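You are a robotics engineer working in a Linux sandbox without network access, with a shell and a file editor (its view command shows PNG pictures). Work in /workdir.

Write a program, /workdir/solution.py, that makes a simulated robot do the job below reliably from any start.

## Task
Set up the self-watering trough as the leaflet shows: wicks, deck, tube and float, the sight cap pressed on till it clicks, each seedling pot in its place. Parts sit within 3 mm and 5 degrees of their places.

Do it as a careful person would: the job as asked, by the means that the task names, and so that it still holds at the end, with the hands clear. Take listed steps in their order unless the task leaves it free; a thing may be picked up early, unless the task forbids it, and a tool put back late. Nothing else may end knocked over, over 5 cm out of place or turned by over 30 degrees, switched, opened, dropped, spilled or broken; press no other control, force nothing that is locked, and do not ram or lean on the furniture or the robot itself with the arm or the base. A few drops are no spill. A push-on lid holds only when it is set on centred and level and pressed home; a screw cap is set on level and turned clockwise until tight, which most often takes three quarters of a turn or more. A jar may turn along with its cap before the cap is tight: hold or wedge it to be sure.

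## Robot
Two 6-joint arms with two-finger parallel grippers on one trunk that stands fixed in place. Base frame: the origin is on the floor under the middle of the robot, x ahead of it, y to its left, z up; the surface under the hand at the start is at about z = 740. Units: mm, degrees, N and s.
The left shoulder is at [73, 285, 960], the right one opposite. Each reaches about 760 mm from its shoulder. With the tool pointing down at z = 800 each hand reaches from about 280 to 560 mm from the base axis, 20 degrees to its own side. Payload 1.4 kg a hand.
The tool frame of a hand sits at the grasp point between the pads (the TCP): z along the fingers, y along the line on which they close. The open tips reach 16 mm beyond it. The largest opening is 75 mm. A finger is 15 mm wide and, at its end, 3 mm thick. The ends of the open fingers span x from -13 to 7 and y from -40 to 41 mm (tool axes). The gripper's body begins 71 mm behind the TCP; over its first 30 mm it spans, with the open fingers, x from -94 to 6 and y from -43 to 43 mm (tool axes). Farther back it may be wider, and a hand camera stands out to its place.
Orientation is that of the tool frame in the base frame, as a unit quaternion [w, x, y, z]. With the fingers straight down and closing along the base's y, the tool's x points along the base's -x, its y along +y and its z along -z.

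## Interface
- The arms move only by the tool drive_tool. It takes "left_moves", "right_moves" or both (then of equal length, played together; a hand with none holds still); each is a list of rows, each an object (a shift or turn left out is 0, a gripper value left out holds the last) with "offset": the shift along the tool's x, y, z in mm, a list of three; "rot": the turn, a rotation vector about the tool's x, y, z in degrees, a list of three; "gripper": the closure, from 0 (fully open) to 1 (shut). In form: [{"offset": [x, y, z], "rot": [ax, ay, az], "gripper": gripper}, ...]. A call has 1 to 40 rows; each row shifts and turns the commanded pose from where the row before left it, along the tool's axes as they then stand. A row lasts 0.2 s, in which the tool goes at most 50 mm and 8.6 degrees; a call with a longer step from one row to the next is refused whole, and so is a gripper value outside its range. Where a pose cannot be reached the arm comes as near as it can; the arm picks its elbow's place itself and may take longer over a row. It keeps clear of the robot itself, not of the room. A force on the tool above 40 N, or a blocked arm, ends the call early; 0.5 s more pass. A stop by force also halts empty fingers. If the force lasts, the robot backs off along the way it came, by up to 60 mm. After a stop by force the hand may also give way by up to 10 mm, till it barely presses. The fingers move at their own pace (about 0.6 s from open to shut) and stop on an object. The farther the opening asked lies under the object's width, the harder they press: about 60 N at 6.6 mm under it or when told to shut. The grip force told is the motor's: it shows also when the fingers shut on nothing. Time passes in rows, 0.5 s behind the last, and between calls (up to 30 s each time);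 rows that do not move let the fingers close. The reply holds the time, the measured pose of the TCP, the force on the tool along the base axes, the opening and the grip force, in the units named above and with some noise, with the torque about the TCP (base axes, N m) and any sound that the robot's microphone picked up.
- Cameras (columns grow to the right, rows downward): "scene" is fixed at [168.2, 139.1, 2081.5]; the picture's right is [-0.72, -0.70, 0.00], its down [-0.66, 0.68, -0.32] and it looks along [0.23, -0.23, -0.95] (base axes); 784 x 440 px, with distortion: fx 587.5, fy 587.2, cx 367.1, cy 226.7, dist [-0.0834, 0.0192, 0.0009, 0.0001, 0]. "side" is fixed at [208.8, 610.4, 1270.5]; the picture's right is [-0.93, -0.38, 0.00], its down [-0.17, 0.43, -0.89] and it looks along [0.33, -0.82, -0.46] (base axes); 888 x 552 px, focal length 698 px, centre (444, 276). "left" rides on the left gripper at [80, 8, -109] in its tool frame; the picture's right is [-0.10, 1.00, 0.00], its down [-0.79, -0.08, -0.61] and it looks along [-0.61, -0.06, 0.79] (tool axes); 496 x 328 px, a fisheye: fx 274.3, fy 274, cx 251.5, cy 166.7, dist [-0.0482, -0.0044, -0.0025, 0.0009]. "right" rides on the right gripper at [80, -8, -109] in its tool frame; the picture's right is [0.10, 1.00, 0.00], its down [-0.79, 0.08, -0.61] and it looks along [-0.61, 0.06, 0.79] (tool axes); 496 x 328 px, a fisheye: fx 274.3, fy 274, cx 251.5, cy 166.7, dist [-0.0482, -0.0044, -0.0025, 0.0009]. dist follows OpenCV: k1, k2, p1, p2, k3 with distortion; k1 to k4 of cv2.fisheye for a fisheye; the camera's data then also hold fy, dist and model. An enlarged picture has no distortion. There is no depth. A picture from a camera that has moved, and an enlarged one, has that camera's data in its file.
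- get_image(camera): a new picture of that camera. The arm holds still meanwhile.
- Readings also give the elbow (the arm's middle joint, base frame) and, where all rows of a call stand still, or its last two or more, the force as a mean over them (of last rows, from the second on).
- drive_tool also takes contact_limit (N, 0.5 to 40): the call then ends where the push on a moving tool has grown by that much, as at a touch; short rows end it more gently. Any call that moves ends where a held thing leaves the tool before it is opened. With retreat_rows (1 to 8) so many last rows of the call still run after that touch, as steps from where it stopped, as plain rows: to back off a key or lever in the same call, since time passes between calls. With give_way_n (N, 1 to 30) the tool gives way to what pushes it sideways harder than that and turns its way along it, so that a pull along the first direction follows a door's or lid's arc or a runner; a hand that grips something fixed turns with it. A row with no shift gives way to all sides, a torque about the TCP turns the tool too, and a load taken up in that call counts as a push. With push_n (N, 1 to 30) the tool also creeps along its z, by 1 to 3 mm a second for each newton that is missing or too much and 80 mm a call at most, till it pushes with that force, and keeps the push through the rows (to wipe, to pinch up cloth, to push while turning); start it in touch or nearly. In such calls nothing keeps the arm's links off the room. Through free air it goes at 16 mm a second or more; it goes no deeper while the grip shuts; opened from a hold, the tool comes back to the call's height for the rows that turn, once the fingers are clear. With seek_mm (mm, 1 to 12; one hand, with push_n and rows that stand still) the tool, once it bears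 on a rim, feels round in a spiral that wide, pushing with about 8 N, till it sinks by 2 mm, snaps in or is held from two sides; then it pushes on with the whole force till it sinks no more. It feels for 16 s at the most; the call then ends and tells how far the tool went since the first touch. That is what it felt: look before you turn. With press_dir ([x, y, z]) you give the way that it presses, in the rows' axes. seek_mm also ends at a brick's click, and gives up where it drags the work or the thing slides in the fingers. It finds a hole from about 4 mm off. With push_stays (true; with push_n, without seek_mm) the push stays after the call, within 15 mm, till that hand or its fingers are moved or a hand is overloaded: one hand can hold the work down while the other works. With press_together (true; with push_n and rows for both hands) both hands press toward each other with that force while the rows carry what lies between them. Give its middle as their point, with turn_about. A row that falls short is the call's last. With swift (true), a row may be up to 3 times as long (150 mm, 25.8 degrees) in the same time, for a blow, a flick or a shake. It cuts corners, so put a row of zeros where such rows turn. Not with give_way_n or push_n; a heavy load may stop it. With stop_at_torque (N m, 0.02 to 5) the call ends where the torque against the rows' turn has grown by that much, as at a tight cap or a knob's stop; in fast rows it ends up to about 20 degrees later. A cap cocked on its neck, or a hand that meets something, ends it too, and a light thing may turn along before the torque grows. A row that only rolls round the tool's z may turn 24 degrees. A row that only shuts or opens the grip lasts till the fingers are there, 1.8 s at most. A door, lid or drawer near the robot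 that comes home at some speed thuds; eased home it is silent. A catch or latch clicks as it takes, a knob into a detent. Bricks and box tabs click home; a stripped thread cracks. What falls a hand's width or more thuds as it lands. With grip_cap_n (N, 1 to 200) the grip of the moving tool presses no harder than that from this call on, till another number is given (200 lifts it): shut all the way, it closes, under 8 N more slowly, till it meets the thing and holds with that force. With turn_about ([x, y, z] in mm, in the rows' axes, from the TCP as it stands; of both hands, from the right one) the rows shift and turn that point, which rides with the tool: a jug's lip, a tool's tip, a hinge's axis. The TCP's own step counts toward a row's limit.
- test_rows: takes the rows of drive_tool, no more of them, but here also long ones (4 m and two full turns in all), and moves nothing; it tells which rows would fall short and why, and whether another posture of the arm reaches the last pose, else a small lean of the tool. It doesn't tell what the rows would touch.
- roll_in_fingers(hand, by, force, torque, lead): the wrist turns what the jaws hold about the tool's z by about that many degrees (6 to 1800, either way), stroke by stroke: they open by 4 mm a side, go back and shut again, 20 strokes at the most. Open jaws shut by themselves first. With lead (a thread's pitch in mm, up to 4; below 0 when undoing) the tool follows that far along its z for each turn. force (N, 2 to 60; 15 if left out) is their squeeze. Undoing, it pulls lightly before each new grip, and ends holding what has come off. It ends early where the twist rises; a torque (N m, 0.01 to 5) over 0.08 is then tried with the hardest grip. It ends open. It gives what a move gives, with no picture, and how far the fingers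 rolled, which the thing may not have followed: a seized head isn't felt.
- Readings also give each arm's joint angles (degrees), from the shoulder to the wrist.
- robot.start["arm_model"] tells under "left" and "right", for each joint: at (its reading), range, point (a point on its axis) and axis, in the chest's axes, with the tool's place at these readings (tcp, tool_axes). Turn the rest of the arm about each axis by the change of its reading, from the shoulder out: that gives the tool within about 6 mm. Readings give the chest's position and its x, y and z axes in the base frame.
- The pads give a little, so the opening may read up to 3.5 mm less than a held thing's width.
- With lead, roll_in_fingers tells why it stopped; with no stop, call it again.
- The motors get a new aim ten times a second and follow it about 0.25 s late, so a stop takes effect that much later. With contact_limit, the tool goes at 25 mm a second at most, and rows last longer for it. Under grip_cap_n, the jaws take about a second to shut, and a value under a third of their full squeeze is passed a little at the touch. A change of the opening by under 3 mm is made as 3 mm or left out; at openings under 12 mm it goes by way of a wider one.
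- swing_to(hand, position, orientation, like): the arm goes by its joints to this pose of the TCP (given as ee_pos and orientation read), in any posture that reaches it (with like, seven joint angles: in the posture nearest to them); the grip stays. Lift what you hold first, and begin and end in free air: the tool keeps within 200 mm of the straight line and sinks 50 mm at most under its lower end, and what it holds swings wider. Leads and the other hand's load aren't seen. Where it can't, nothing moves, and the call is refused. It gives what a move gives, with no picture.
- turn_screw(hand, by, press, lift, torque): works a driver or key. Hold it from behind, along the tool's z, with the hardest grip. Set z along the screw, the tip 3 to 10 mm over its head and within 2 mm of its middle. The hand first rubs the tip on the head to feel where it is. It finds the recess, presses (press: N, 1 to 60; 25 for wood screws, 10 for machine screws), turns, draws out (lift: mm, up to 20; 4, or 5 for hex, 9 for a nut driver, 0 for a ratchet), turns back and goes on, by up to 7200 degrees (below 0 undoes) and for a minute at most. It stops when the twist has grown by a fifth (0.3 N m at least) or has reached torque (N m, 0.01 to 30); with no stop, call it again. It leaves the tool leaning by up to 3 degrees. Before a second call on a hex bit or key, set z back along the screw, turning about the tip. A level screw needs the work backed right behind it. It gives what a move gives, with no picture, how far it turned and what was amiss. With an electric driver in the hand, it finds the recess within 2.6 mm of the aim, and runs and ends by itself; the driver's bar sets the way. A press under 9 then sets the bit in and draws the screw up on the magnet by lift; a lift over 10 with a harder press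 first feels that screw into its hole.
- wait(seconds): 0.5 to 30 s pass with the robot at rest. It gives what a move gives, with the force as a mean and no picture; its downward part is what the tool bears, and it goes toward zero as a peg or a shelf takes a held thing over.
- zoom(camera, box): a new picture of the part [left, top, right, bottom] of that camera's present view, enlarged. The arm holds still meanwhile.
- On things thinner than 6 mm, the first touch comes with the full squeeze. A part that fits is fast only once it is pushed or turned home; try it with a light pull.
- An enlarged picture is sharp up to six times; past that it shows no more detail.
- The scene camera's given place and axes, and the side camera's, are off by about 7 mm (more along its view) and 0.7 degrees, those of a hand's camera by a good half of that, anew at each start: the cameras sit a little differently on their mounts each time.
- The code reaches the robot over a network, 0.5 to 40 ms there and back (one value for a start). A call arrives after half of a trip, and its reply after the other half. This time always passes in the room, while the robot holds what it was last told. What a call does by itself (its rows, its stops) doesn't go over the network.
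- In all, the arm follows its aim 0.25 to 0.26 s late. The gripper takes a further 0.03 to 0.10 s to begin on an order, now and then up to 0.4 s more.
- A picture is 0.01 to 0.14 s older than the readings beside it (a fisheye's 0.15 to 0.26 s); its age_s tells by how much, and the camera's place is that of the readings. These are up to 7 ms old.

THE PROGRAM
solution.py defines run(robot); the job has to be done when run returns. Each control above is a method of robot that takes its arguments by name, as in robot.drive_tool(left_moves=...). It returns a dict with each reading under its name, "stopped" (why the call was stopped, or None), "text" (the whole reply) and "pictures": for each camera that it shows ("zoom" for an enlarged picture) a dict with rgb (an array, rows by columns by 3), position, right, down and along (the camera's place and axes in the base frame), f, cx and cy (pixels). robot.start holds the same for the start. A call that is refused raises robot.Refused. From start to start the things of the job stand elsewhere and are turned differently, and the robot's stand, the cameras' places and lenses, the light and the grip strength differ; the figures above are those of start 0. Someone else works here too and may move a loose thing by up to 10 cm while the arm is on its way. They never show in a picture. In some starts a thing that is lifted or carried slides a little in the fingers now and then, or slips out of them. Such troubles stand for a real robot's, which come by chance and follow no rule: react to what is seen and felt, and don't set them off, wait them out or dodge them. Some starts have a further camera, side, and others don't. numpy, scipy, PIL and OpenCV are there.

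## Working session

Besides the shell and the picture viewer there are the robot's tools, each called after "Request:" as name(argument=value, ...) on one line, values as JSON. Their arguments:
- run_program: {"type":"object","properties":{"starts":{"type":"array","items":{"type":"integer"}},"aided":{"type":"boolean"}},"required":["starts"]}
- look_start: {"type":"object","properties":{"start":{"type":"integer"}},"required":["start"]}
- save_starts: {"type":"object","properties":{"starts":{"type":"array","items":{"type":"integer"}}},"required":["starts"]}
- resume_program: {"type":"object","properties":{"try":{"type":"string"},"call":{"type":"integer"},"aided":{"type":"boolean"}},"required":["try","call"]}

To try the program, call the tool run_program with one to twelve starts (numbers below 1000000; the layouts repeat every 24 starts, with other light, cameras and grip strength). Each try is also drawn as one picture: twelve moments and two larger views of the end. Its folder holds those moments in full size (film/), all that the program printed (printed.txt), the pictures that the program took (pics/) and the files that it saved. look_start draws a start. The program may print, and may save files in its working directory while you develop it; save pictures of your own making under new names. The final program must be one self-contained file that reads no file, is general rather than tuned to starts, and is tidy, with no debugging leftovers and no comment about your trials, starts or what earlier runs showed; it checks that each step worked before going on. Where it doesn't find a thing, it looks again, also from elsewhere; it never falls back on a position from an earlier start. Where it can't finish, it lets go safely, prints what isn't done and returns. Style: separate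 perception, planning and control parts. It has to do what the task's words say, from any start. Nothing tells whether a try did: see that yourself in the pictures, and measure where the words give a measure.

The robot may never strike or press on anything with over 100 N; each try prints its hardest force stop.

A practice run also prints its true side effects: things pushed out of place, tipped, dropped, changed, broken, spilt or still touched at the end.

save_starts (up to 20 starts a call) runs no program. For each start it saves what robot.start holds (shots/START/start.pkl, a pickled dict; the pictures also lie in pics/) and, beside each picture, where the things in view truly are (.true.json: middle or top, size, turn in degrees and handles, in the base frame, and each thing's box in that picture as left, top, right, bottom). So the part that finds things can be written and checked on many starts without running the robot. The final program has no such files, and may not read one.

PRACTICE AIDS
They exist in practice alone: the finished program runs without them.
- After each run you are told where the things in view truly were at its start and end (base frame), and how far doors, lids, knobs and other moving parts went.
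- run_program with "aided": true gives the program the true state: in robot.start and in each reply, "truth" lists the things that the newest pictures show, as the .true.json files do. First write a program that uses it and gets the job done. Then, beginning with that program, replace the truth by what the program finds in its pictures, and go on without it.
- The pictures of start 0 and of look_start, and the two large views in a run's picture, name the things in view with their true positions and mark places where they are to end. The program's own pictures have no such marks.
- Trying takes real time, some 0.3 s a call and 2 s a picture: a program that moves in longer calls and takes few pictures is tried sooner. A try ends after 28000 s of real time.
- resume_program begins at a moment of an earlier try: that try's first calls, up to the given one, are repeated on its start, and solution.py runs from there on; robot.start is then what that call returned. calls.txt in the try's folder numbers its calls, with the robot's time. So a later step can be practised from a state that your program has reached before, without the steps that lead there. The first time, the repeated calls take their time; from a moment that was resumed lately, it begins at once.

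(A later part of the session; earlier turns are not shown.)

Request:
run_program(starts=[17,22,23,34,24,27,29,30])

```text
start 17: the program ran to its end; ended at 500 s after 327 calls; force stops 0; side effects: none; picture: runs/029_start17/film.png
truly, at the start (base frame, mm): watering trough middle [580.0, -103.0, 771.0], turned -95.0 degrees; clay wick middle [480.0, -30.0, 758.0], turned -87.0 degrees; clay wick middle [492.0, -82.0, 758.0], turned 146.0 degrees; clay wick middle [674.0, -178.0, 758.0], turned -100.0 degrees; pot deck middle [509.0, 217.0, 754.0], turned 76.0 degrees; level tube middle [471.0, -155.0, 775.0], turned 101.0 degrees; level float middle [408.0, -113.0, 789.0], turned -90.0 degrees; pink seedling pot middle [582.0, -387.0, 787.0], turned -135.0 degrees; yellow seedling pot middle [485.0, -313.0, 787.0], turned 10.0 degrees; blue seedling pot middle [374.0, -335.0, 787.0], turned 66.0 degrees; sight cap middle [345.0, 35.0, 755.0], turned -56.0 degrees; parts block middle [408.0, -70.0, 748.0], turned -90.0 degrees; valve wheel middle [398.0, -565.0, 753.0], turned -90.0 degrees; pressure gauge middle [408.0, -650.0, 755.0], turned -65.0 degrees; filter screen middle [488.0, -515.0, 757.0], turned -90.0 degrees; filter bowl middle [583.0, -530.0, 767.0], turned -90.0 degrees
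truly, at the end (base frame, mm): watering trough middle [580.0, -103.0, 771.0], turned -95.0 degrees; clay wick middle [577.0, -143.0, 766.0], turned -100.0 degrees; clay wick middle [584.0, -63.0, 766.0], turned 126.0 degrees; clay wick middle [589.0, -5.0, 766.0], turned -151.0 degrees; pot deck middle [579.0, -103.0, 804.0], turned -95.0 degrees; level tube middle [572.0, -201.0, 783.0], turned 91.0 degrees; level float middle [571.0, -201.0, 792.0], turned -109.0 degrees; pink seedling pot middle [587.0, -4.0, 812.0], turned -94.0 degrees; yellow seedling pot middle [582.0, -63.0, 812.0], turned 89.0 degrees; blue seedling pot middle [575.0, -143.0, 812.0], turned 146.0 degrees; sight cap middle [572.0, -201.0, 835.0], turned -171.0 degrees; valve wheel middle [398.0, -565.0, 753.0], turned -90.0 degrees; plant carton right bottom flap middle [386.0, 635.0, 744.0], turned to -0.0 degrees (shut 90.0, open 0.0); plant carton back bottom flap middle [382.0, 670.0, 751.0], turned to 0.0 degrees (shut 90.0, open 0.0); pressure gauge middle [408.0, -650.0, 755.0], turned -65.0 degrees
truly, parts that move: plant carton back bottom flap turns from 90 (shut) to 0 (open) degrees: 0 at the start, 0 to 0 on the way, 0 at the end; plant carton right bottom flap turns from 90 (shut) to 0 (open) degrees: -0 at the start, -0 to -0 on the way, -0 at the end
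The trough is set up.

start 22: the program ran to its end; ended at 480 s after 303 calls; force stops 0; side effects: none; picture: runs/029_start22/film.png
truly, at the start (base frame, mm): watering trough middle [488.0, -240.0, 771.0], turned -90.0 degrees; clay wick middle [260.0, -388.0, 758.0], turned 62.0 degrees; clay wick middle [420.0, -227.0, 758.0], turned -177.0 degrees; clay wick middle [219.0, -141.0, 758.0], turned -130.0 degrees; pot deck middle [395.0, 2.0, 754.0], turned -170.0 degrees; level tube middle [260.0, -333.0, 775.0], turned -87.0 degrees; level float middle [355.0, -244.0, 789.0], turned -89.0 degrees; pink seedling pot middle [340.0, -387.0, 787.0], turned 2.0 degrees; yellow seedling pot middle [603.0, -571.0, 787.0], turned -146.0 degrees; blue seedling pot middle [307.0, -504.0, 787.0], turned 108.0 degrees; sight cap middle [575.0, -317.0, 755.0], turned 94.0 degrees; parts block middle [354.0, -201.0, 748.0], turned -89.0 degrees; address label middle [413.0, 290.0, 815.0], turned -90.0 degrees; label feeder middle [439.0, 290.0, 777.0], turned -90.0 degrees; filter screen middle [388.0, -665.0, 757.0], turned -90.0 degrees
truly, at the end (base frame, mm): watering trough middle [488.0, -240.0, 771.0], turned -90.0 degrees; clay wick middle [487.0, -142.0, 766.0], turned 142.0 degrees; clay wick middle [488.0, -280.0, 766.0], turned -167.0 degrees; clay wick middle [488.0, -200.0, 766.0], turned -131.0 degrees; pot deck middle [487.0, -240.0, 804.0], turned -90.0 degrees; level tube middle [488.0, -338.0, 783.0], turned -75.0 degrees; level float middle [488.0, -338.0, 792.0], turned -99.0 degrees; pink seedling pot middle [486.0, -141.0, 812.0], turned 144.0 degrees; yellow seedling pot middle [487.0, -199.0, 812.0], turned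 -57.0 degrees; blue seedling pot middle [486.0, -279.0, 812.0], turned -153.0 degrees; sight cap middle [488.0, -338.0, 835.0], turned 161.0 degrees; plant carton back bottom flap middle [282.0, 520.0, 751.0], turned to 0.0 degrees (shut 90.0, open 0.0); plant carton right bottom flap middle [286.0, 485.0, 744.0], turned to -0.0 degrees (shut 90.0, open 0.0); valve wheel middle [298.0, -715.0, 753.0], turned -90.0 degrees; plant carton back wall middle [376.0, 520.0, 751.0], turned to 178.0 degrees (shut 90.0, open 0.0); filter screen middle [388.0, -665.0, 757.0], turned -90.0 degrees
truly, parts that move: plant carton back bottom flap turns from 90 (shut) to 0 (open) degrees: 0 at the start, 0 to 0 on the way, 0 at the end; plant carton right bottom flap turns from 90 (shut) to 0 (open) degrees: -0 at the start, -0 to -0 on the way, -0 at the end; plant carton back wall turns from 90 (shut) to 0 (open) degrees: 178 at the start, 178 to 178 on the way, 178 at the end; plant carton right wall turns from 90 (shut) to 0 (open) degrees: 2 at the start, 2 to 2 on the way, 2 at the end
Looking again: the pink pot may have been moved
The trough is set up.

start 23: the program ran to its end; ended at 478 s after 309 calls; force stops 0; side effects: none; picture: runs/029_start23/film.png
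truly, at the start (base frame, mm): watering trough middle [578.0, -163.0, 771.0], turned 94.0 degrees; clay wick middle [652.0, -141.0, 758.0], turned 115.0 degrees; clay wick middle [353.0, -231.0, 758.0], turned 121.0 degrees; clay wick middle [434.0, -379.0, 758.0], turned 127.0 degrees; pot deck middle [537.0, 92.0, 754.0], turned -14.0 degrees; level tube middle [475.0, -65.0, 775.0], turned -91.0 degrees; level float middle [442.0, -272.0, 789.0], turned -83.0 degrees; pink seedling pot middle [647.0, -377.0, 787.0], turned -180.0 degrees; yellow seedling pot middle [508.0, -532.0, 787.0], turned 25.0 degrees; blue seedling pot middle [559.0, -412.0, 787.0], turned -116.0 degrees; sight cap middle [356.0, -139.0, 755.0], turned -34.0 degrees; parts block middle [436.0, -229.0, 748.0], turned -83.0 degrees; address label middle [513.0, 340.0, 815.0], turned -90.0 degrees
truly, at the end (base frame, mm): watering trough middle [578.0, -163.0, 771.0], turned 94.0 degrees; clay wick middle [580.0, -202.0, 766.0], turned 121.0 degrees; clay wick middle [575.0, -122.0, 766.0], turned 157.0 degrees; pot deck middle [578.0, -164.0, 804.0], turned 94.0 degrees; level tube middle [572.0, -65.0, 783.0], turned -101.0 degrees; level float middle [572.0, -66.0, 792.0], turned -61.0 degrees; pink seedling pot middle [585.0, -260.0, 812.0], turned -110.0 degrees; yellow seedling pot middle [581.0, -204.0, 812.0], turned 115.0 degrees; blue seedling pot middle [575.0, -124.0, 812.0], turned -37.0 degrees; sight cap middle [572.0, -65.0, 835.0], turned -159.0 degrees; plant carton back bottom flap middle [382.0, 570.0, 751.0], turned to 0.0 degrees (shut 90.0, open 0.0); plant carton right bottom flap middle [386.0, 535.0, 744.0], turned to -0.0 degrees (shut 90.0, open 0.0);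 valve wheel middle [398.0, -665.0, 753.0], turned -90.0 degrees; plant carton front bottom flap middle [382.0, 720.0, 742.0], turned to 0.0 degrees (shut 90.0, open 0.0); plant carton left bottom flap middle [386.0, 755.0, 748.0], turned to 0.0 degrees (shut 90.0, open 0.0)
truly, parts that move: plant carton back bottom flap turns from 90 (shut) to 0 (open) degrees: 0 at the start, 0 to 0 on the way, 0 at the end; plant carton right bottom flap turns from 90 (shut) to 0 (open) degrees: -0 at the start, -0 to -0 on the way, -0 at the end; plant carton front bottom flap turns from 90 (shut) to 0 (open) degrees: 0 at the start, 0 to 0 on the way, 0 at the end; plant carton left bottom flap turns from 90 (shut) to 0 (open) degrees: 0 at the start, 0 to 0 on the way, 0 at the end
The trough is set up.

start 34: the program ran to its end; ended at 657 s after 424 calls; force stops 0; side effects: none; picture: runs/029_start34/film.png
truly, at the start (base frame, mm): watering trough middle [622.0, -101.0, 771.0], turned 120.0 degrees; clay wick middle [656.0, 110.0, 758.0], turned -166.0 degrees; clay wick middle [390.0, -123.0, 758.0], turned 3.0 degrees; clay wick middle [369.0, -294.0, 758.0], turned -87.0 degrees; pot deck middle [539.0, 251.0, 754.0], turned -173.0 degrees; level tube middle [498.0, 92.0, 775.0], turned -72.0 degrees; level float middle [467.0, -161.0, 789.0], turned -80.0 degrees; pink seedling pot middle [456.0, -295.0, 787.0], turned -76.0 degrees; yellow seedling pot middle [452.0, -457.0, 787.0], turned -145.0 degrees; blue seedling pot middle [537.0, -339.0, 787.0], turned 37.0 degrees; sight cap middle [712.0, -318.0, 755.0], turned -94.0 degrees; parts block middle [459.0, -118.0, 748.0], turned -80.0 degrees; address label middle [563.0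, 440.0, 815.0], turned -90.0 degrees; plant carton right bottom flap middle [436.0, 635.0, 744.0], turned to -0.0 degrees (shut 90.0, open 0.0); label feeder middle [589.0, 440.0, 777.0], turned -90.0 degrees; plant carton back bottom flap middle [432.0, 670.0, 751.0], turned to 0.0 degrees (shut 90.0, open 0.0)
truly, at the end (base frame, mm): watering trough middle [622.0, -101.0, 771.0], turned 120.0 degrees; clay wick middle [670.0, -187.0, 766.0], turned 177.0 degrees; clay wick middle [602.0, -66.0, 766.0], turned -7.0 degrees; clay wick middle [641.0, -136.0, 766.0], turned -56.0 degrees; pot deck middle [621.0, -102.0, 804.0], turned 120.0 degrees; level tube middle [574.0, -16.0, 783.0], turned -75.0 degrees; level float middle [573.0, -16.0, 792.0], turned -72.0 degrees; pink seedling pot middle [670.0, -188.0, 812.0], turned -16.0 degrees; yellow seedling pot middle [642.0, -136.0, 812.0], turned -65.0 degrees; blue seedling pot middle [601.0, -67.0, 812.0], turned 87.0 degrees; sight cap middle [574.0, -16.0, 835.0], turned 176.0 degrees; plant carton right bottom flap middle [436.0, 635.0, 744.0], turned to -0.0 degrees (shut 90.0, open 0.0); plant carton back bottom flap middle [432.0, 670.0, 751.0], turned to 0.0 degrees (shut 90.0, open 0.0); valve wheel middle [448.0, -565.0, 753.0], turned -90.0 degrees
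truly, parts that move: plant carton right bottom flap turns from 90 (shut) to 0 (open) degrees: -0 at the start, -0 to -0 on the way, -0 at the end; plant carton back bottom flap turns from 90 (shut) to 0 (open) degrees: 0 at the start, 0 to 0 on the way, 0 at the end; plant carton right wall turns from 90 (shut) to 0 (open) degrees: 2 at the start, 2 to 2 on the way, 2 at the end
The trough is set up.

start 24: the program ran to its end; ended at 433 s after 288 calls; force stops 0; side effects: none; picture: runs/029_start24/film.png
truly, at the start (base frame, mm): watering trough middle [565.0, -209.0, 771.0], turned 99.0 degrees; clay wick middle [480.0, -399.0, 758.0], turned 22.0 degrees; clay wick middle [291.0, -140.0, 758.0], turned -75.0 degrees; clay wick middle [305.0, -390.0, 758.0], turned 104.0 degrees; pot deck middle [433.0, 70.0, 754.0], turned -140.0 degrees; level tube middle [456.0, -248.0, 775.0], turned -76.0 degrees; level float middle [358.0, -213.0, 789.0], turned -90.0 degrees; pink seedling pot middle [286.0, -218.0, 787.0], turned -53.0 degrees; yellow seedling pot middle [540.0, -454.0, 787.0], turned -31.0 degrees; blue seedling pot middle [455.0, -121.0, 787.0], turned -169.0 degrees; sight cap middle [434.0, -324.0, 755.0], turned -20.0 degrees; parts block middle [358.0, -170.0, 748.0], turned -90.0 degrees; filter screen middle [438.0, -615.0, 757.0], turned -90.0 degrees; valve wheel middle [348.0, -665.0, 753.0], turned -90.0 degrees; filter bowl middle [533.0, -630.0, 767.0], turned -90.0 degrees; address label middle [463.0, 340.0, 815.0], turned -90.0 degrees
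truly, at the end (base frame, mm): watering trough middle [565.0, -209.0, 771.0], turned 99.0 degrees; clay wick middle [580.0, -305.0, 766.0], turned 31.0 degrees; clay wick middle [572.0, -249.0, 766.0], turned -115.0 degrees; clay wick middle [558.0, -169.0, 766.0], turned 154.0 degrees; pot deck middle [564.0, -209.0, 804.0], turned 99.0 degrees; level tube middle [550.0, -112.0, 783.0], turned -66.0 degrees; level float middle [549.0, -112.0, 792.0], turned -91.0 degrees; pink seedling pot middle [579.0, -307.0, 812.0], turned -152.0 degrees; yellow seedling pot middle [571.0, -248.0, 812.0], turned -61.0 degrees; blue seedling pot middle [557.0, -170.0, 812.0], turned -119.0 degrees; sight cap middle [550.0, -112.0, 835.0], turned -145.0 degrees; plant carton back bottom flap middle [332.0, 570.0, 751.0], turned to 0.0 degrees (shut 90.0, open 0.0); valve wheel middle [348.0, -665.0, 753.0], turned -90.0 degrees; plant carton right bottom flap middle [336.0, 535.0, 744.0], turned to -0.0 degrees (shut 90.0, open 0.0); plant carton front bottom flap middle [332.0, 720.0, 742.0], turned to 0.0 degrees (shut 90.0, open 0.0); pressure gauge middle [358.0, -750.0, 755.0], turned -65.0 degrees
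truly, parts that move: plant carton back bottom flap turns from 90 (shut) to 0 (open) degrees: 0 at the start, 0 to 0 on the way, 0 at the end; plant carton right bottom flap turns from 90 (shut) to 0 (open) degrees: -0 at the start, -0 to -0 on the way, -0 at the end; plant carton front bottom flap turns from 90 (shut) to 0 (open) degrees: 0 at the start, 0 to 0 on the way, 0 at the end; plant carton left bottom flap turns from 90 (shut) to 0 (open) degrees: 0 at the start, 0 to 0 on the way, 0 at the end
The trough is set up.

start 27: the program ran to its end; ended at 494 s after 320 calls; force stops 0; side effects: none; picture: runs/029_start27/film.png
truly, at the start (base frame, mm): watering trough middle [536.0, -190.0, 771.0], turned -88.0 degrees; clay wick middle [386.0, -249.0, 758.0], turned -36.0 degrees; clay wick middle [439.0, -251.0, 758.0], turned -81.0 degrees; clay wick middle [422.0, -218.0, 758.0], turned -65.0 degrees; pot deck middle [559.0, 136.0, 754.0], turned 141.0 degrees; level tube middle [266.0, -261.0, 775.0], turned 39.0 degrees; level float middle [334.0, -137.0, 789.0], turned -82.0 degrees; pink seedling pot middle [502.0, -426.0, 787.0], turned -95.0 degrees; yellow seedling pot middle [419.0, -472.0, 787.0], turned 170.0 degrees; blue seedling pot middle [388.0, -312.0, 787.0], turned -120.0 degrees; sight cap middle [419.0, -150.0, 755.0], turned 22.0 degrees; parts block middle [329.0, -94.0, 748.0], turned -82.0 degrees; filter screen middle [438.0, -565.0, 757.0], turned -90.0 degrees; valve wheel middle [348.0, -615.0, 753.0], turned -90.0 degrees; filter bowl middle [533.0, -580.0, 767.0], turned -90.0 degrees
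truly, at the end (base frame, mm): watering trough middle [536.0, -190.0, 771.0], turned -88.0 degrees; clay wick middle [532.0, -92.0, 766.0], turned -85.0 degrees; clay wick middle [534.0, -149.0, 766.0], turned -80.0 degrees; clay wick middle [537.0, -230.0, 766.0], turned -64.0 degrees; pot deck middle [535.0, -189.0, 804.0], turned -88.0 degrees; level tube middle [540.0, -287.0, 783.0], turned -18.0 degrees; level float middle [539.0, -287.0, 792.0], turned -108.0 degrees; pink seedling pot middle [532.0, -91.0, 812.0], turned -15.0 degrees; yellow seedling pot middle [535.0, -150.0, 812.0], turned -99.0 degrees; blue seedling pot middle [537.0, -229.0, 812.0], turned -49.0 degrees; sight cap middle [540.0, -287.0, 835.0], turned 150.0 degrees; valve wheel middle [348.0, -615.0, 753.0], turned -90.0 degrees; plant carton back bottom flap middle [332.0, 620.0, 751.0], turned to 0.0 degrees (shut 90.0, open 0.0); plant carton right bottom flap middle [336.0, 585.0, 744.0], turned to -0.0 degrees (shut 90.0, open 0.0); pressure gauge middle [358.0, -700.0, 755.0], turned -65.0 degrees; filter screen middle [438.0, -565.0, 757.0], turned -90.0 degrees
truly, parts that move: plant carton back bottom flap turns from 90 (shut) to 0 (open) degrees: 0 at the start, 0 to 0 on the way, 0 at the end; plant carton right bottom flap turns from 90 (shut) to 0 (open) degrees: -0 at the start, -0 to -0 on the way, -0 at the end; plant carton front bottom flap turns from 90 (shut) to 0 (open) degrees: 0 at the start, 0 to 0 on the way, 0 at the end
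The trough is set up.

start 29: the program ran to its end; ended at 454 s after 296 calls; force stops 0; side effects: none; picture: runs/029_start29/film.png
truly, at the start (base frame, mm): watering trough middle [492.0, -89.0, 771.0], turned 91.0 degrees; clay wick middle [360.0, -334.0, 758.0], turned 29.0 degrees; clay wick middle [600.0, -108.0, 758.0], turned -74.0 degrees; clay wick middle [465.0, -322.0, 758.0], turned 50.0 degrees; pot deck middle [403.0, 181.0, 754.0], turned 140.0 degrees; level tube middle [470.0, -411.0, 775.0], turned 95.0 degrees; level float middle [275.0, -111.0, 789.0], turned -96.0 degrees; pink seedling pot middle [278.0, -390.0, 787.0], turned 141.0 degrees; yellow seedling pot middle [371.0, -397.0, 787.0], turned -145.0 degrees; blue seedling pot middle [368.0, -126.0, 787.0], turned -124.0 degrees; sight cap middle [380.0, -36.0, 755.0], turned 133.0 degrees; parts block middle [280.0, -68.0, 748.0], turned -96.0 degrees; address label middle [413.0, 390.0, 815.0], turned -90.0 degrees; filter screen middle [388.0, -565.0, 757.0], turned -90.0 degrees; trough leaflet middle [745.0, -145.0, 873.0], turned -97.0 degrees; label feeder middle [439.0, 390.0, 777.0], turned -90.0 degrees
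truly, at the end (base frame, mm): watering trough middle [492.0, -89.0, 771.0], turned 91.0 degrees; clay wick middle [491.0, -49.0, 766.0], turned -32.0 degrees; clay wick middle [494.0, -187.0, 766.0], turned -94.0 degrees; clay wick middle [492.0, -129.0, 766.0], turned 70.0 degrees; pot deck middle [491.0, -89.0, 804.0], turned 91.0 degrees; level tube middle [490.0, 9.0, 783.0], turned 143.0 degrees; level float middle [490.0, 9.0, 792.0], turned -71.0 degrees; pink seedling pot middle [493.0, -185.0, 812.0], turned 120.0 degrees; yellow seedling pot middle [491.0, -127.0, 812.0], turned -174.0 degrees; blue seedling pot middle [491.0, -48.0, 812.0], turned -95.0 degrees; sight cap middle [490.0, 9.0, 835.0], turned -169.0 degrees; plant carton back bottom flap middle [282.0, 620.0, 751.0], turned to 0.0 degrees (shut 90.0, open 0.0); plant carton right bottom flap middle [286.0, 585.0, 744.0], turned to -0.0 degrees (shut 90.0, open 0.0); valve wheel middle [298.0, -615.0, 753.0], turned -90.0 degrees; pressure gauge middle [308.0, -700.0, 755.0], turned -65.0 degrees; plant carton back wall middle [376.0, 620.0, 751.0], turned to 178.0 degrees (shut 90.0, open 0.0)
truly, parts that move: plant carton back bottom flap turns from 90 (shut) to 0 (open) degrees: 0 at the start, 0 to 0 on the way, 0 at the end; plant carton right bottom flap turns from 90 (shut) to 0 (open) degrees: -0 at the start, -0 to -0 on the way, -0 at the end; plant carton back wall turns from 90 (shut) to 0 (open) degrees: 178 at the start, 178 to 178 on the way, 178 at the end; plant carton right wall turns from 90 (shut) to 0 (open) degrees: 2 at the start, 2 to 2 on the way, 2 at the end
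The trough is set up.

start 30: the program ran to its end; ended at 486 s after 326 calls; force stops 0; side effects: none; picture: runs/029_start30/film.png
truly, at the start (base frame, mm): watering trough middle [666.0, 240.0, 771.0], turned 103.0 degrees; clay wick middle [387.0, 462.0, 758.0], turned 103.0 degrees; clay wick middle [406.0, 417.0, 758.0], turned 111.0 degrees; clay wick middle [443.0, 173.0, 758.0], turned 122.0 degrees; pot deck middle [590.0, 607.0, 754.0], turned -140.0 degrees; level tube middle [466.0, 45.0, 775.0], turned 31.0 degrees; level float middle [471.0, 289.0, 789.0], turned -86.0 degrees; pink seedling pot middle [547.0, 237.0, 787.0], turned -89.0 degrees; yellow seedling pot middle [659.0, 7.0, 787.0], turned -138.0 degrees; blue seedling pot middle [389.0, 207.0, 787.0], turned -79.0 degrees; sight cap middle [538.0, 127.0, 755.0], turned -5.0 degrees; parts block middle [468.0, 331.0, 748.0], turned -86.0 degrees; valve wheel middle [448.0, -165.0, 753.0], turned -90.0 degrees; filter screen middle [538.0, -115.0, 757.0], turned -90.0 degrees; pressure gauge middle [458.0, -250.0, 755.0], turned -65.0 degrees; filter bowl middle [633.0, -130.0, 767.0], turned -90.0 degrees
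truly, at the end (base frame, mm): watering trough middle [666.0, 240.0, 771.0], turned 103.0 degrees; clay wick middle [675.0, 202.0, 766.0], turned 81.0 degrees; clay wick middle [657.0, 279.0, 766.0], turned 92.0 degrees; clay wick middle [688.0, 145.0, 766.0], turned 64.0 degrees; pot deck middle [666.0, 240.0, 804.0], turned 103.0 degrees; level tube middle [644.0, 336.0, 783.0], turned 77.0 degrees; level float middle [644.0, 336.0, 792.0], turned -79.0 degrees; pink seedling pot middle [688.0, 145.0, 812.0], turned -49.0 degrees; yellow seedling pot middle [674.0, 202.0, 812.0], turned -158.0 degrees; blue seedling pot middle [656.0, 279.0, 812.0], turned -49.0 degrees; sight cap middle [644.0, 336.0, 835.0], turned 156.0 degrees
Looking again: the sight cap may have been moved
The trough is set up.
```

```bash
cd /workdir && ls v | head -50; ls runs | head -12; ls runs/029_start29/pics | head -8
```

```text
a.png
b.png
c.png
d.png
lay.png
m.png
ref.png
003_start0
005_start0
006_start0
007_start0
008_start0
008_start1
008_start6
009_start10
009_start11
009_start12
009_start13
009_start14
000_left.json
000_left.png
000_right.json
000_right.png
000_scene.json
000_scene.png
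000_side.json
000_side.png
```

```bash
cd /workdir && ls runs/003_start0 runs/003_start0/pics | head -60; ls runs/005_start0/pics | head -30; python3 -c "
import cv2
for n in ('ref','lay','m','b','c','d'): print(n,cv2.imread(f'v/{n}.png').shape)"
```

```text
runs/003_start0:
calls.txt
film
film.png
pics
printed.txt
solution.py

runs/003_start0/pics:
000_left.json
000_left.png
000_right.json
000_right.png
000_scene.json
000_scene.png
000_side.json
000_side.png
001_zoom.json
001_zoom.png
002_zoom.json
002_zoom.png
003_zoom.json
003_zoom.png
004_zoom.json
004_zoom.png
005_zoom.json
005_zoom.png
006_zoom.json
006_zoom.png
007_zoom.json
007_zoom.png
008_zoom.json
008_zoom.png
009_zoom.json
009_zoom.png
010_zoom.json
010_zoom.png
011_zoom.json
011_zoom.png
000_left.json
000_left.png
000_right.json
000_right.png
000_scene.json
000_scene.png
000_side.json
000_side.png
011_zoom.json
011_zoom.png
012_zoom.json
012_zoom.png
049_zoom.json
049_zoom.png
051_zoom.json
051_zoom.png
053_zoom.json
053_zoom.png
055_zoom.json
055_zoom.png
058_zoom.json
058_zoom.png
059_zoom.json
059_zoom.png
ref (470, 630, 3)
lay (1440, 1600, 3)
m (1540, 1680, 3)
b (992, 1984, 3)
c (992, 1984, 3)
d (992, 1984, 3)
```

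```bash
cd /workdir && python3 -c "
import cv2,numpy as np,glob
ims=[cv2.resize(cv2.imread(f),(400,300)) for f in sorted(glob.glob('runs/003_start0/pics/*zoom.png'))]
ims+= [np.zeros((300,400,3),np.uint8)]*(12-len(ims))
cv2.imwrite('v/a.png',np.vstack([np.hstack(ims[i:i+4]) for i in (0,4,8)]))"
```

```text
(no output)
```

View /workdir/v/a.png

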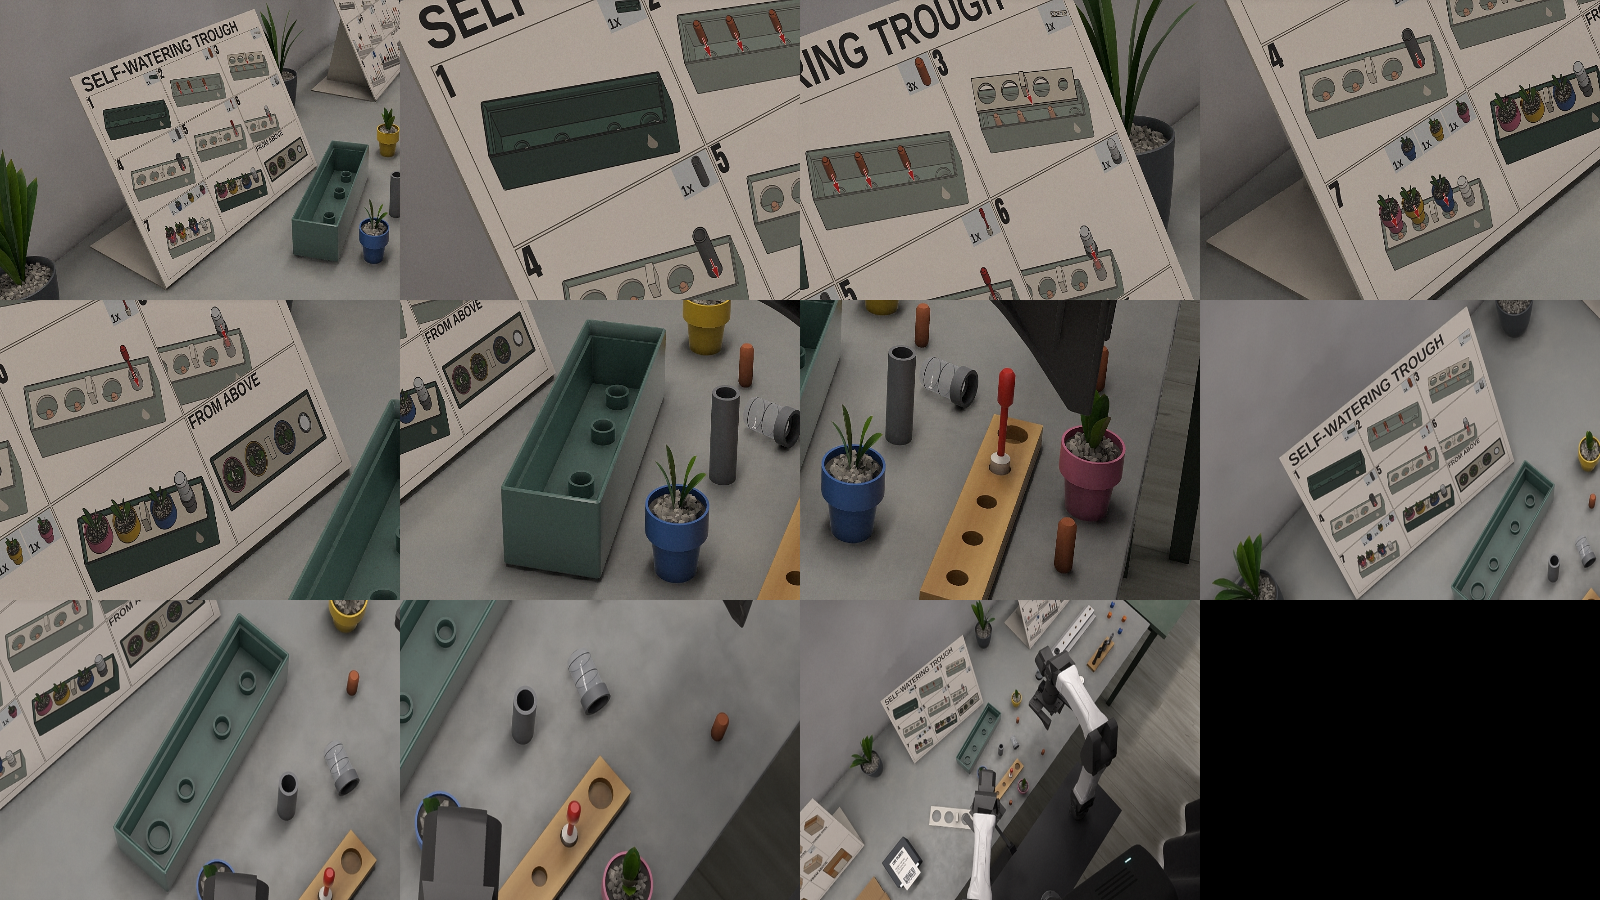

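```bash
cd /workdir && for s in 22 29 34 24; do echo == $s; awk '/^take.*(deck|pot)/{p=1} /^take.*(wick|tube|float|cap)/{p=0} p&&/^take|^insert|lower c|sits c|^release/' runs/029_start$s/out.txt | cut -c1-150; done
```

```text
== 22
take [c94 465s] deck right az 10 tilt 10 at [398.   1. 767.] w 32 play 7.0
insert [c106 491s] az 90 tilt 10 at [ 492. -244.  839.] drop 0 gap 31.4
   lower c114 -> True to 6 w0 rel [0.84 0.63 7.48] off 1.32 lean 0.2 F [ 1.  -0.8  0.6]
   lower c115 -> True to 0 w0 rel [0.33 0.42 1.49] off 0.79 lean 0.2 F [ 0.4  0.6 -0.3]
release [c115 510s] F [ 0.4  0.6 -0.3]
   sits c119 -> True deck rel [ 0.13 -0.96  1.07] off 1.07 lean 0.2
take [c228 851s] yellow pot right az -30 tilt 35 at [ 602. -575.  791.] w 50 play 7.0
insert [c239 876s] az 60 tilt 35 at [ 492. -208.  861.] drop 1 gap 48.4
   lower c244 -> True to 24 w0 rel [ 0.09  0.52 23.67] off 0.58 lean 0.2 F [-0.7 -0.3  0. ]
   lower c245 -> True to 1 w0 rel [0.32 1.7  1.17] off 1.73 lean 0.4 F [-1.5 -0.5 -0.1]
release [c245 889s] F [-1.5 -0.5 -0.1]
   sits c249 -> True yellow pot rel [-0.15  0.83 -0.03] off 0.84 lean 0.3
take [c252 911s] pink pot right az -90 tilt 8 at [ 314. -436.  793.] w 50 play 7.0
insert [c263 936s] az 50 tilt 8 at [ 493. -148.  864.] drop 1 gap 48.9
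   lower c270 -> True to 24 w0 rel [-0.73 -0.19 21.43] off 0.69 lean 0.1 F [ 0.7 -0.2 -0.2]
   lower c271 -> True to 1 w0 rel [ 0.44 -0.14  3.15] off 0.47 lean 0.3 F [-1.9 -1.4 -0.1]
release [c271 951s] F [-1.9 -1.4 -0.1]
   sits c275 -> True pink pot rel [-0.87  0.89 -0.63] off 1.24 lean 1.5
take [c277 968s] blue pot right az -40 tilt 15 at [ 309. -506.  792.] w 50 play 7.0
insert [c287 991s] az 60 tilt 15 at [ 494. -287.  858.] drop 5 gap 48.9
   lower c293 -> True to 24 w0 rel [-0.79  0.28 25.3 ] off 0.82 lean 0.3 F [-0.3 -0.2 -0.4]
   lower c294 -> True to 5 w0 rel [-0.72  0.33  6.2 ] off 0.79 lean 0.4 F [-0.8 -0.8 -0.6]
release [c294 1005s] F [-0.8 -0.8 -0.6]
   sits c298 -> True blue pot rel [-0.56 -0.18 -0.2 ] off 0.59 lean 0.6
   sits c300 -> True pink pot rel [-0.46  1.29 -0.4 ] off 1.37 lean 1.5
   sits c300 -> True yellow pot rel [-0.38  1.11 -0.33] off 1.17 lean 1.0
   sits c300 -> True blue pot rel [-0.81  1.15  0.2 ] off 1.41 lean 1.1
   sits c300 -> None sight cap rel [0.99 0.03 0.14] off 1.00 lean 0.5
   sits c302 -> True sight cap rel [ 0.72 -0.58 -0.07] off 0.93 lean 1.0
== 29
take [c100 456s] deck right az 50 tilt 29 at [400. 178. 765.] w 12 play 7.0
insert [c109 477s] az 2 tilt 29 at [492. -86. 846.] drop 0 gap 11.5
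   lower c116 -> True to 6 w0 rel [-1.36 -1.05  2.29] off 1.83 lean 0.3 F [-0.3 -0.1 -1. ]
   lower c117 -> True to 0 w0 rel [-0.37 -0.95  0.5 ] off 1.13 lean 0.4 F [-1.3 -0.9 -0.4]
release [c117 494s] F [-1.3 -0.9 -0.4]
   sits c121 -> True deck rel [ 1.34 -0.12  0.1 ] off 1.45 lean 0.1
take [c222 798s] yellow pot right az -20 tilt 8 at [ 379. -392.  793.] w 50 play 7.0
insert [c232 820s] az -50 tilt 8 at [ 496. -121.  859.] drop 1 gap 48.7
   lower c238 -> True to 24 w0 rel [-2.33 -0.48 22.13] off 2.37 lean 0.5 F [-1.2 -0.1  0.2]
   lower c239 -> True to 1 w0 rel [-0.82  0.77  1.71] off 1.13 lean 0.4 F [-0.8  0.2 -0.2]
release [c239 836s] F [-0.8  0.2 -0.2]
   sits c243 -> True yellow pot rel [-0.49  0.52  0.22] off 0.72 lean 0.5
take [c245 860s] pink pot right az -30 tilt 8 at [ 286. -387.  793.] w 50 play 7.0
insert [c254 883s] az -50 tilt 8 at [ 496. -177.  857.] drop 1 gap 48.7
   lower c261 -> False to 24 w0 rel [ 0.75 -0.03 27.72] off 0.73 lean 0.3 F [-0.1 -0.5  0.3]
   lower c263 -> True to 23 w2.0 rel [-1.18  0.64 24.82] off 1.44 lean 0.3 F [-1.  -0.3 -0.7]
   lower c264 -> False to 1 w0 rel [-0.25  0.62  4.01] off 0.69 lean 0.3 F [0.1 0.  0. ]
release [c264 915s] F [0.1 0.  0. ]
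   sits c268 -> True pink pot rel [ 0.08  0.98 -0.02] off 0.98 lean 0.2
take [c271 932s] blue pot right az 30 tilt 22 at [ 367. -122.  792.] w 50 play 7.0
insert [c281 952s] az 60 tilt 22 at [488. -43. 859.] drop 1 gap 48.7
   lower c288 -> True to 24 w0 rel [ 1.05  0.34 25.26] off 1.15 lean 0.4 F [ 0.1 -0.4  0.3]
   lower c289 -> True to 1 w0 rel [1.27 1.15 3.6 ] off 1.72 lean 0.4 F [-0.4 -0.8  0. ]
release [c289 970s] F [-0.4 -0.8  0. ]
   sits c293 -> True blue pot rel [ 1.25  0.06 -0.06] off 1.25 lean 0.3
   sits c295 -> True pink pot rel [ 0.24  1.13 -0.23] off 1.15 lean 0.2
   sits c295 -> True yellow pot rel [-1.15  0.55 -0.23] off 1.28 lean 0.5
   sits c295 -> True blue pot rel [ 1.28  0.03 -0.28] off 1.28 lean 0.3
   sits c295 -> True sight cap rel [ 0.46 -0.09 -0.91] off 0.47 lean 0.3
== 34
take [c136 616s] deck left az 97 tilt 15 at [532. 252. 766.] w 12 play 7.0
release [c152 648s] F [-0.4 -0.6  2.7]
take [c157 669s] deck right az 0 tilt 40 at [416. 175. 765.] w 12 play 7.0
insert [c172 700s] az 30 tilt 40 at [614. -99. 841.] drop 0 gap 11.5
   lower c179 -> True to 6 w0 rel [ 0.5  -0.15  7.55] off 0.61 lean 0.3 F [-2.1 -1.2  2.9]
   lower c180 -> False to 0 w0 rel [0.39 0.24 7.22] off 0.59 lean 0.3 F [-2.5  0.4  4.7]
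release [c180 717s] F [-2.5  0.4  4.7]
   sits c185 -> True deck rel [ 0.79 -0.41 -0.3 ] off 0.92 lean 0.1
take [c260 940s] blue pot right az 0 tilt 22 at [ 536. -336.  792.] w 50 play 7.0
release [c278 978s] F [ 0.   0.8 -1.1]
take [c341 1144s] yellow pot right az -20 tilt 45 at [ 449. -453.  790.] w 50 play 7.0
insert [c352 1166s] az 60 tilt 45 at [ 631. -141.  851.] drop 5 gap 48.8
   lower c359 -> True to 24 w0 rel [ 0.65  0.01 24.8 ] off 0.64 lean 0.2 F [ 0.3  0.2 -0.7]
   lower c360 -> True to 5 w0 rel [2.35 1.1  5.22] off 2.60 lean 0.2 F [ 4.   1.2 -0.2]
release [c360 1181s] F [ 4.   1.2 -0.2]
   sits c364 -> True yellow pot rel [ 1.43  0.53 -0.29] off 1.53 lean 0.0
take [c366 1198s] pink pot right az -0 tilt 55 at [ 449. -293.  788.] w 50 play 7.0
insert [c377 1219s] az 59 tilt 55 at [ 665. -190.  852.] drop 10 gap 48.8
   lower c388 -> True to 24 w0 rel [-1.7   0.06 22.59] off 1.72 lean 0.2 F [-0.9 -0.3 -0.4]
   lower c389 -> False to 10 w0 rel [ 1.75 -0.22 13.86] off 1.75 lean 0.5 F [ 0.2 -0.4 -0.6]
release [c389 1240s] F [ 0.2 -0.4 -0.6]
   sits c393 -> True pink pot rel [ 0.36  0.05 -0.25] off 0.36 lean 0.6
take [c396 1255s] blue pot right az -40 tilt 35 at [ 572. -445.  791.] w 50 play 7.0
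insert [c409 1280s] az 60 tilt 36 at [595. -67. 856.] drop 17 gap 48.5
   lower c416 -> True to 24 w0 rel [ 1.45  1.21 26.91] off 1.94 lean 0.2 F [-0.2  0.2  0.2]
   lower c417 -> True to 17 w0 rel [ 0.76  0.47 16.7 ] off 0.92 lean 0.2 F [0.2 0.5 0.1]
release [c417 1296s] F [0.2 0.5 0.1]
   sits c421 -> True blue pot rel [ 0.43  0.19 -0.49] off 0.47 lean 0.3
   sits c423 -> True pink pot rel [ 0.89 -0.72 -0.37] off 1.15 lean 0.4
   sits c423 -> True yellow pot rel [ 1.38  0.47 -0.79] off 1.46 lean 0.3
   sits c423 -> True blue pot rel [ 0.03  0.42 -0.89] off 0.42 lean 0.6
   sits c423 -> True sight cap rel [-0.03  0.08  0.18] off 0.08 lean 0.1
== 24
take [c84 441s] deck right az 130 tilt 22 at [429.  68. 766.] w 12 play 7.0
insert [c96 474s] az 9 tilt 22 at [ 558. -210.  837.] drop 0 gap 11.6
   lower c103 -> True to 6 w0 rel [ 0.46 -0.96  5.86] off 1.13 lean 0.2 F [ 1.3 -1.3 -0.3]
   lower c104 -> True to 0 w0 rel [ 0.68 -0.66  0.89] off 1.09 lean 0.2 F [-0.8  0.  -0.9]
release [c104 492s] F [-0.8  0.  -0.9]
   sits c108 -> True deck rel [ 0.03 -0.56  1.08] off 0.66 lean 0.3
take [c218 818s] yellow pot right az -20 tilt 15 at [ 534. -453.  792.] w 50 play 7.0
insert [c227 840s] az -50 tilt 15 at [ 565. -248.  857.] drop 1 gap 48.8
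   lower c233 -> False to 24 w0 rel [ 1.01 -0.13 27.63] off 1.02 lean 0.3 F [ 0.4  0.9 -0.5]
   lower c235 -> True to 23 w2.0 rel [ 0.76 -0.95 25.3 ] off 1.18 lean 0.3 F [ 1.   0.2 -0.1]
   lower c236 -> True to 1 w0 rel [ 1.04 -0.22  3.8 ] off 1.07 lean 0.3 F [ 1.   0.3 -0.2]
release [c236 868s] F [ 1.   0.3 -0.2]
   sits c240 -> True yellow pot rel [ 0.62  0.79 -0.1 ] off 1.00 lean 0.1
take [c242 885s] pink pot right az 50 tilt 15 at [ 279. -220.  793.] w 50 play 7.0
insert [c253 918s] az -50 tilt 15 at [ 576. -302.  855.] drop 1 gap 48.7
   lower c260 -> True to 24 w0 rel [-0.38 -0.99 25.97] off 1.03 lean 0.2 F [ 0.2 -0.3 -1.1]
   lower c261 -> True to 1 w0 rel [-0.24 -0.74  3.07] off 0.78 lean 0.4 F [ 0.8 -0.1 -0.9]
release [c261 934s] F [ 0.8 -0.1 -0.9]
   sits c265 -> True pink pot rel [-0.31 -0.75 -0.01] off 0.81 lean 0.4
take [c267 950s] blue pot right az 20 tilt 22 at [ 447. -122.  792.] w 50 play 7.0
insert [c276 971s] az 70 tilt 22 at [ 551. -174.  856.] drop 5 gap 48.5
   lower c280 -> True to 24 w0 rel [-1.41  1.46 24.8 ] off 2.05 lean 0.2 F [-3.2 -0.7 -0.4]
   lower c281 -> True to 5 w0 rel [-0.42  0.49  5.99] off 0.65 lean 0.2 F [-0.3 -0.5  0.3]
release [c281 982s] F [-0.3 -0.5  0.3]
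   sits c285 -> True blue pot rel [-0.24 -0.38 -0.09] off 0.45 lean 0.5
   sits c287 -> True pink pot rel [ 0.04 -0.75  0.21] off 0.75 lean 0.7
   sits c287 -> True yellow pot rel [ 0.63  0.91 -0.23] off 1.11 lean 0.2
   sits c287 -> True blue pot rel [-0.32 -0.13 -0.31] off 0.34 lean 0.4
   sits c287 -> True sight cap rel [ 1.1  -0.62  0.16] off 1.26 lean 0.0
```

```bash
cd /workdir/dev && cat > t33.py <<'E'
from vm import *
ims=[]
for run,c in (('029_start29',121),('029_start22',119)):
    v=getview(run,c); M=[m for m in meas(run) if m['call']==c]
    im=cv2.resize(np.clip(v.rgb[:,:,::-1]*1.5,0,255).astype(np.uint8),None,fx=3,fy=3,interpolation=cv2.INTER_CUBIC)
    for m,col in zip(M[1:],((0,255,0),(0,0,255))):
        print(m['kind'],(m['cam']@m['fit'])[:3,3], m['cam'][:3,3])
        for p in Samples(v,KINDS[m['kind']].shape,m['fit'],scr(m)).pixels: cv2.circle(im,tuple(np.round(((p+.5)*3-.5)*16).astype(int)),24,col,-1,cv2.LINE_AA,4)
    ys=np.round(Samples(v,DECK.shape,M[0]['fit'],()).pixels[:,1]*3); ims.append(im[max(int(ys.min())-90,0):int(ys.max())+130])
grid(ims,1)
E
python3 t33.py
```

```text
trough [496.82 -86.33 740.16] [ 441.3  -252.67 1055.88]
deck [498.22 -86.42 790.19] [ 441.19 -252.46 1056.13]
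trough [ 492.67 -240.83  740.04] [ 398.75 -361.13 1073.88]
deck [ 492.79 -241.66  791.31] [ 398.78 -361.1  1073.84]
```

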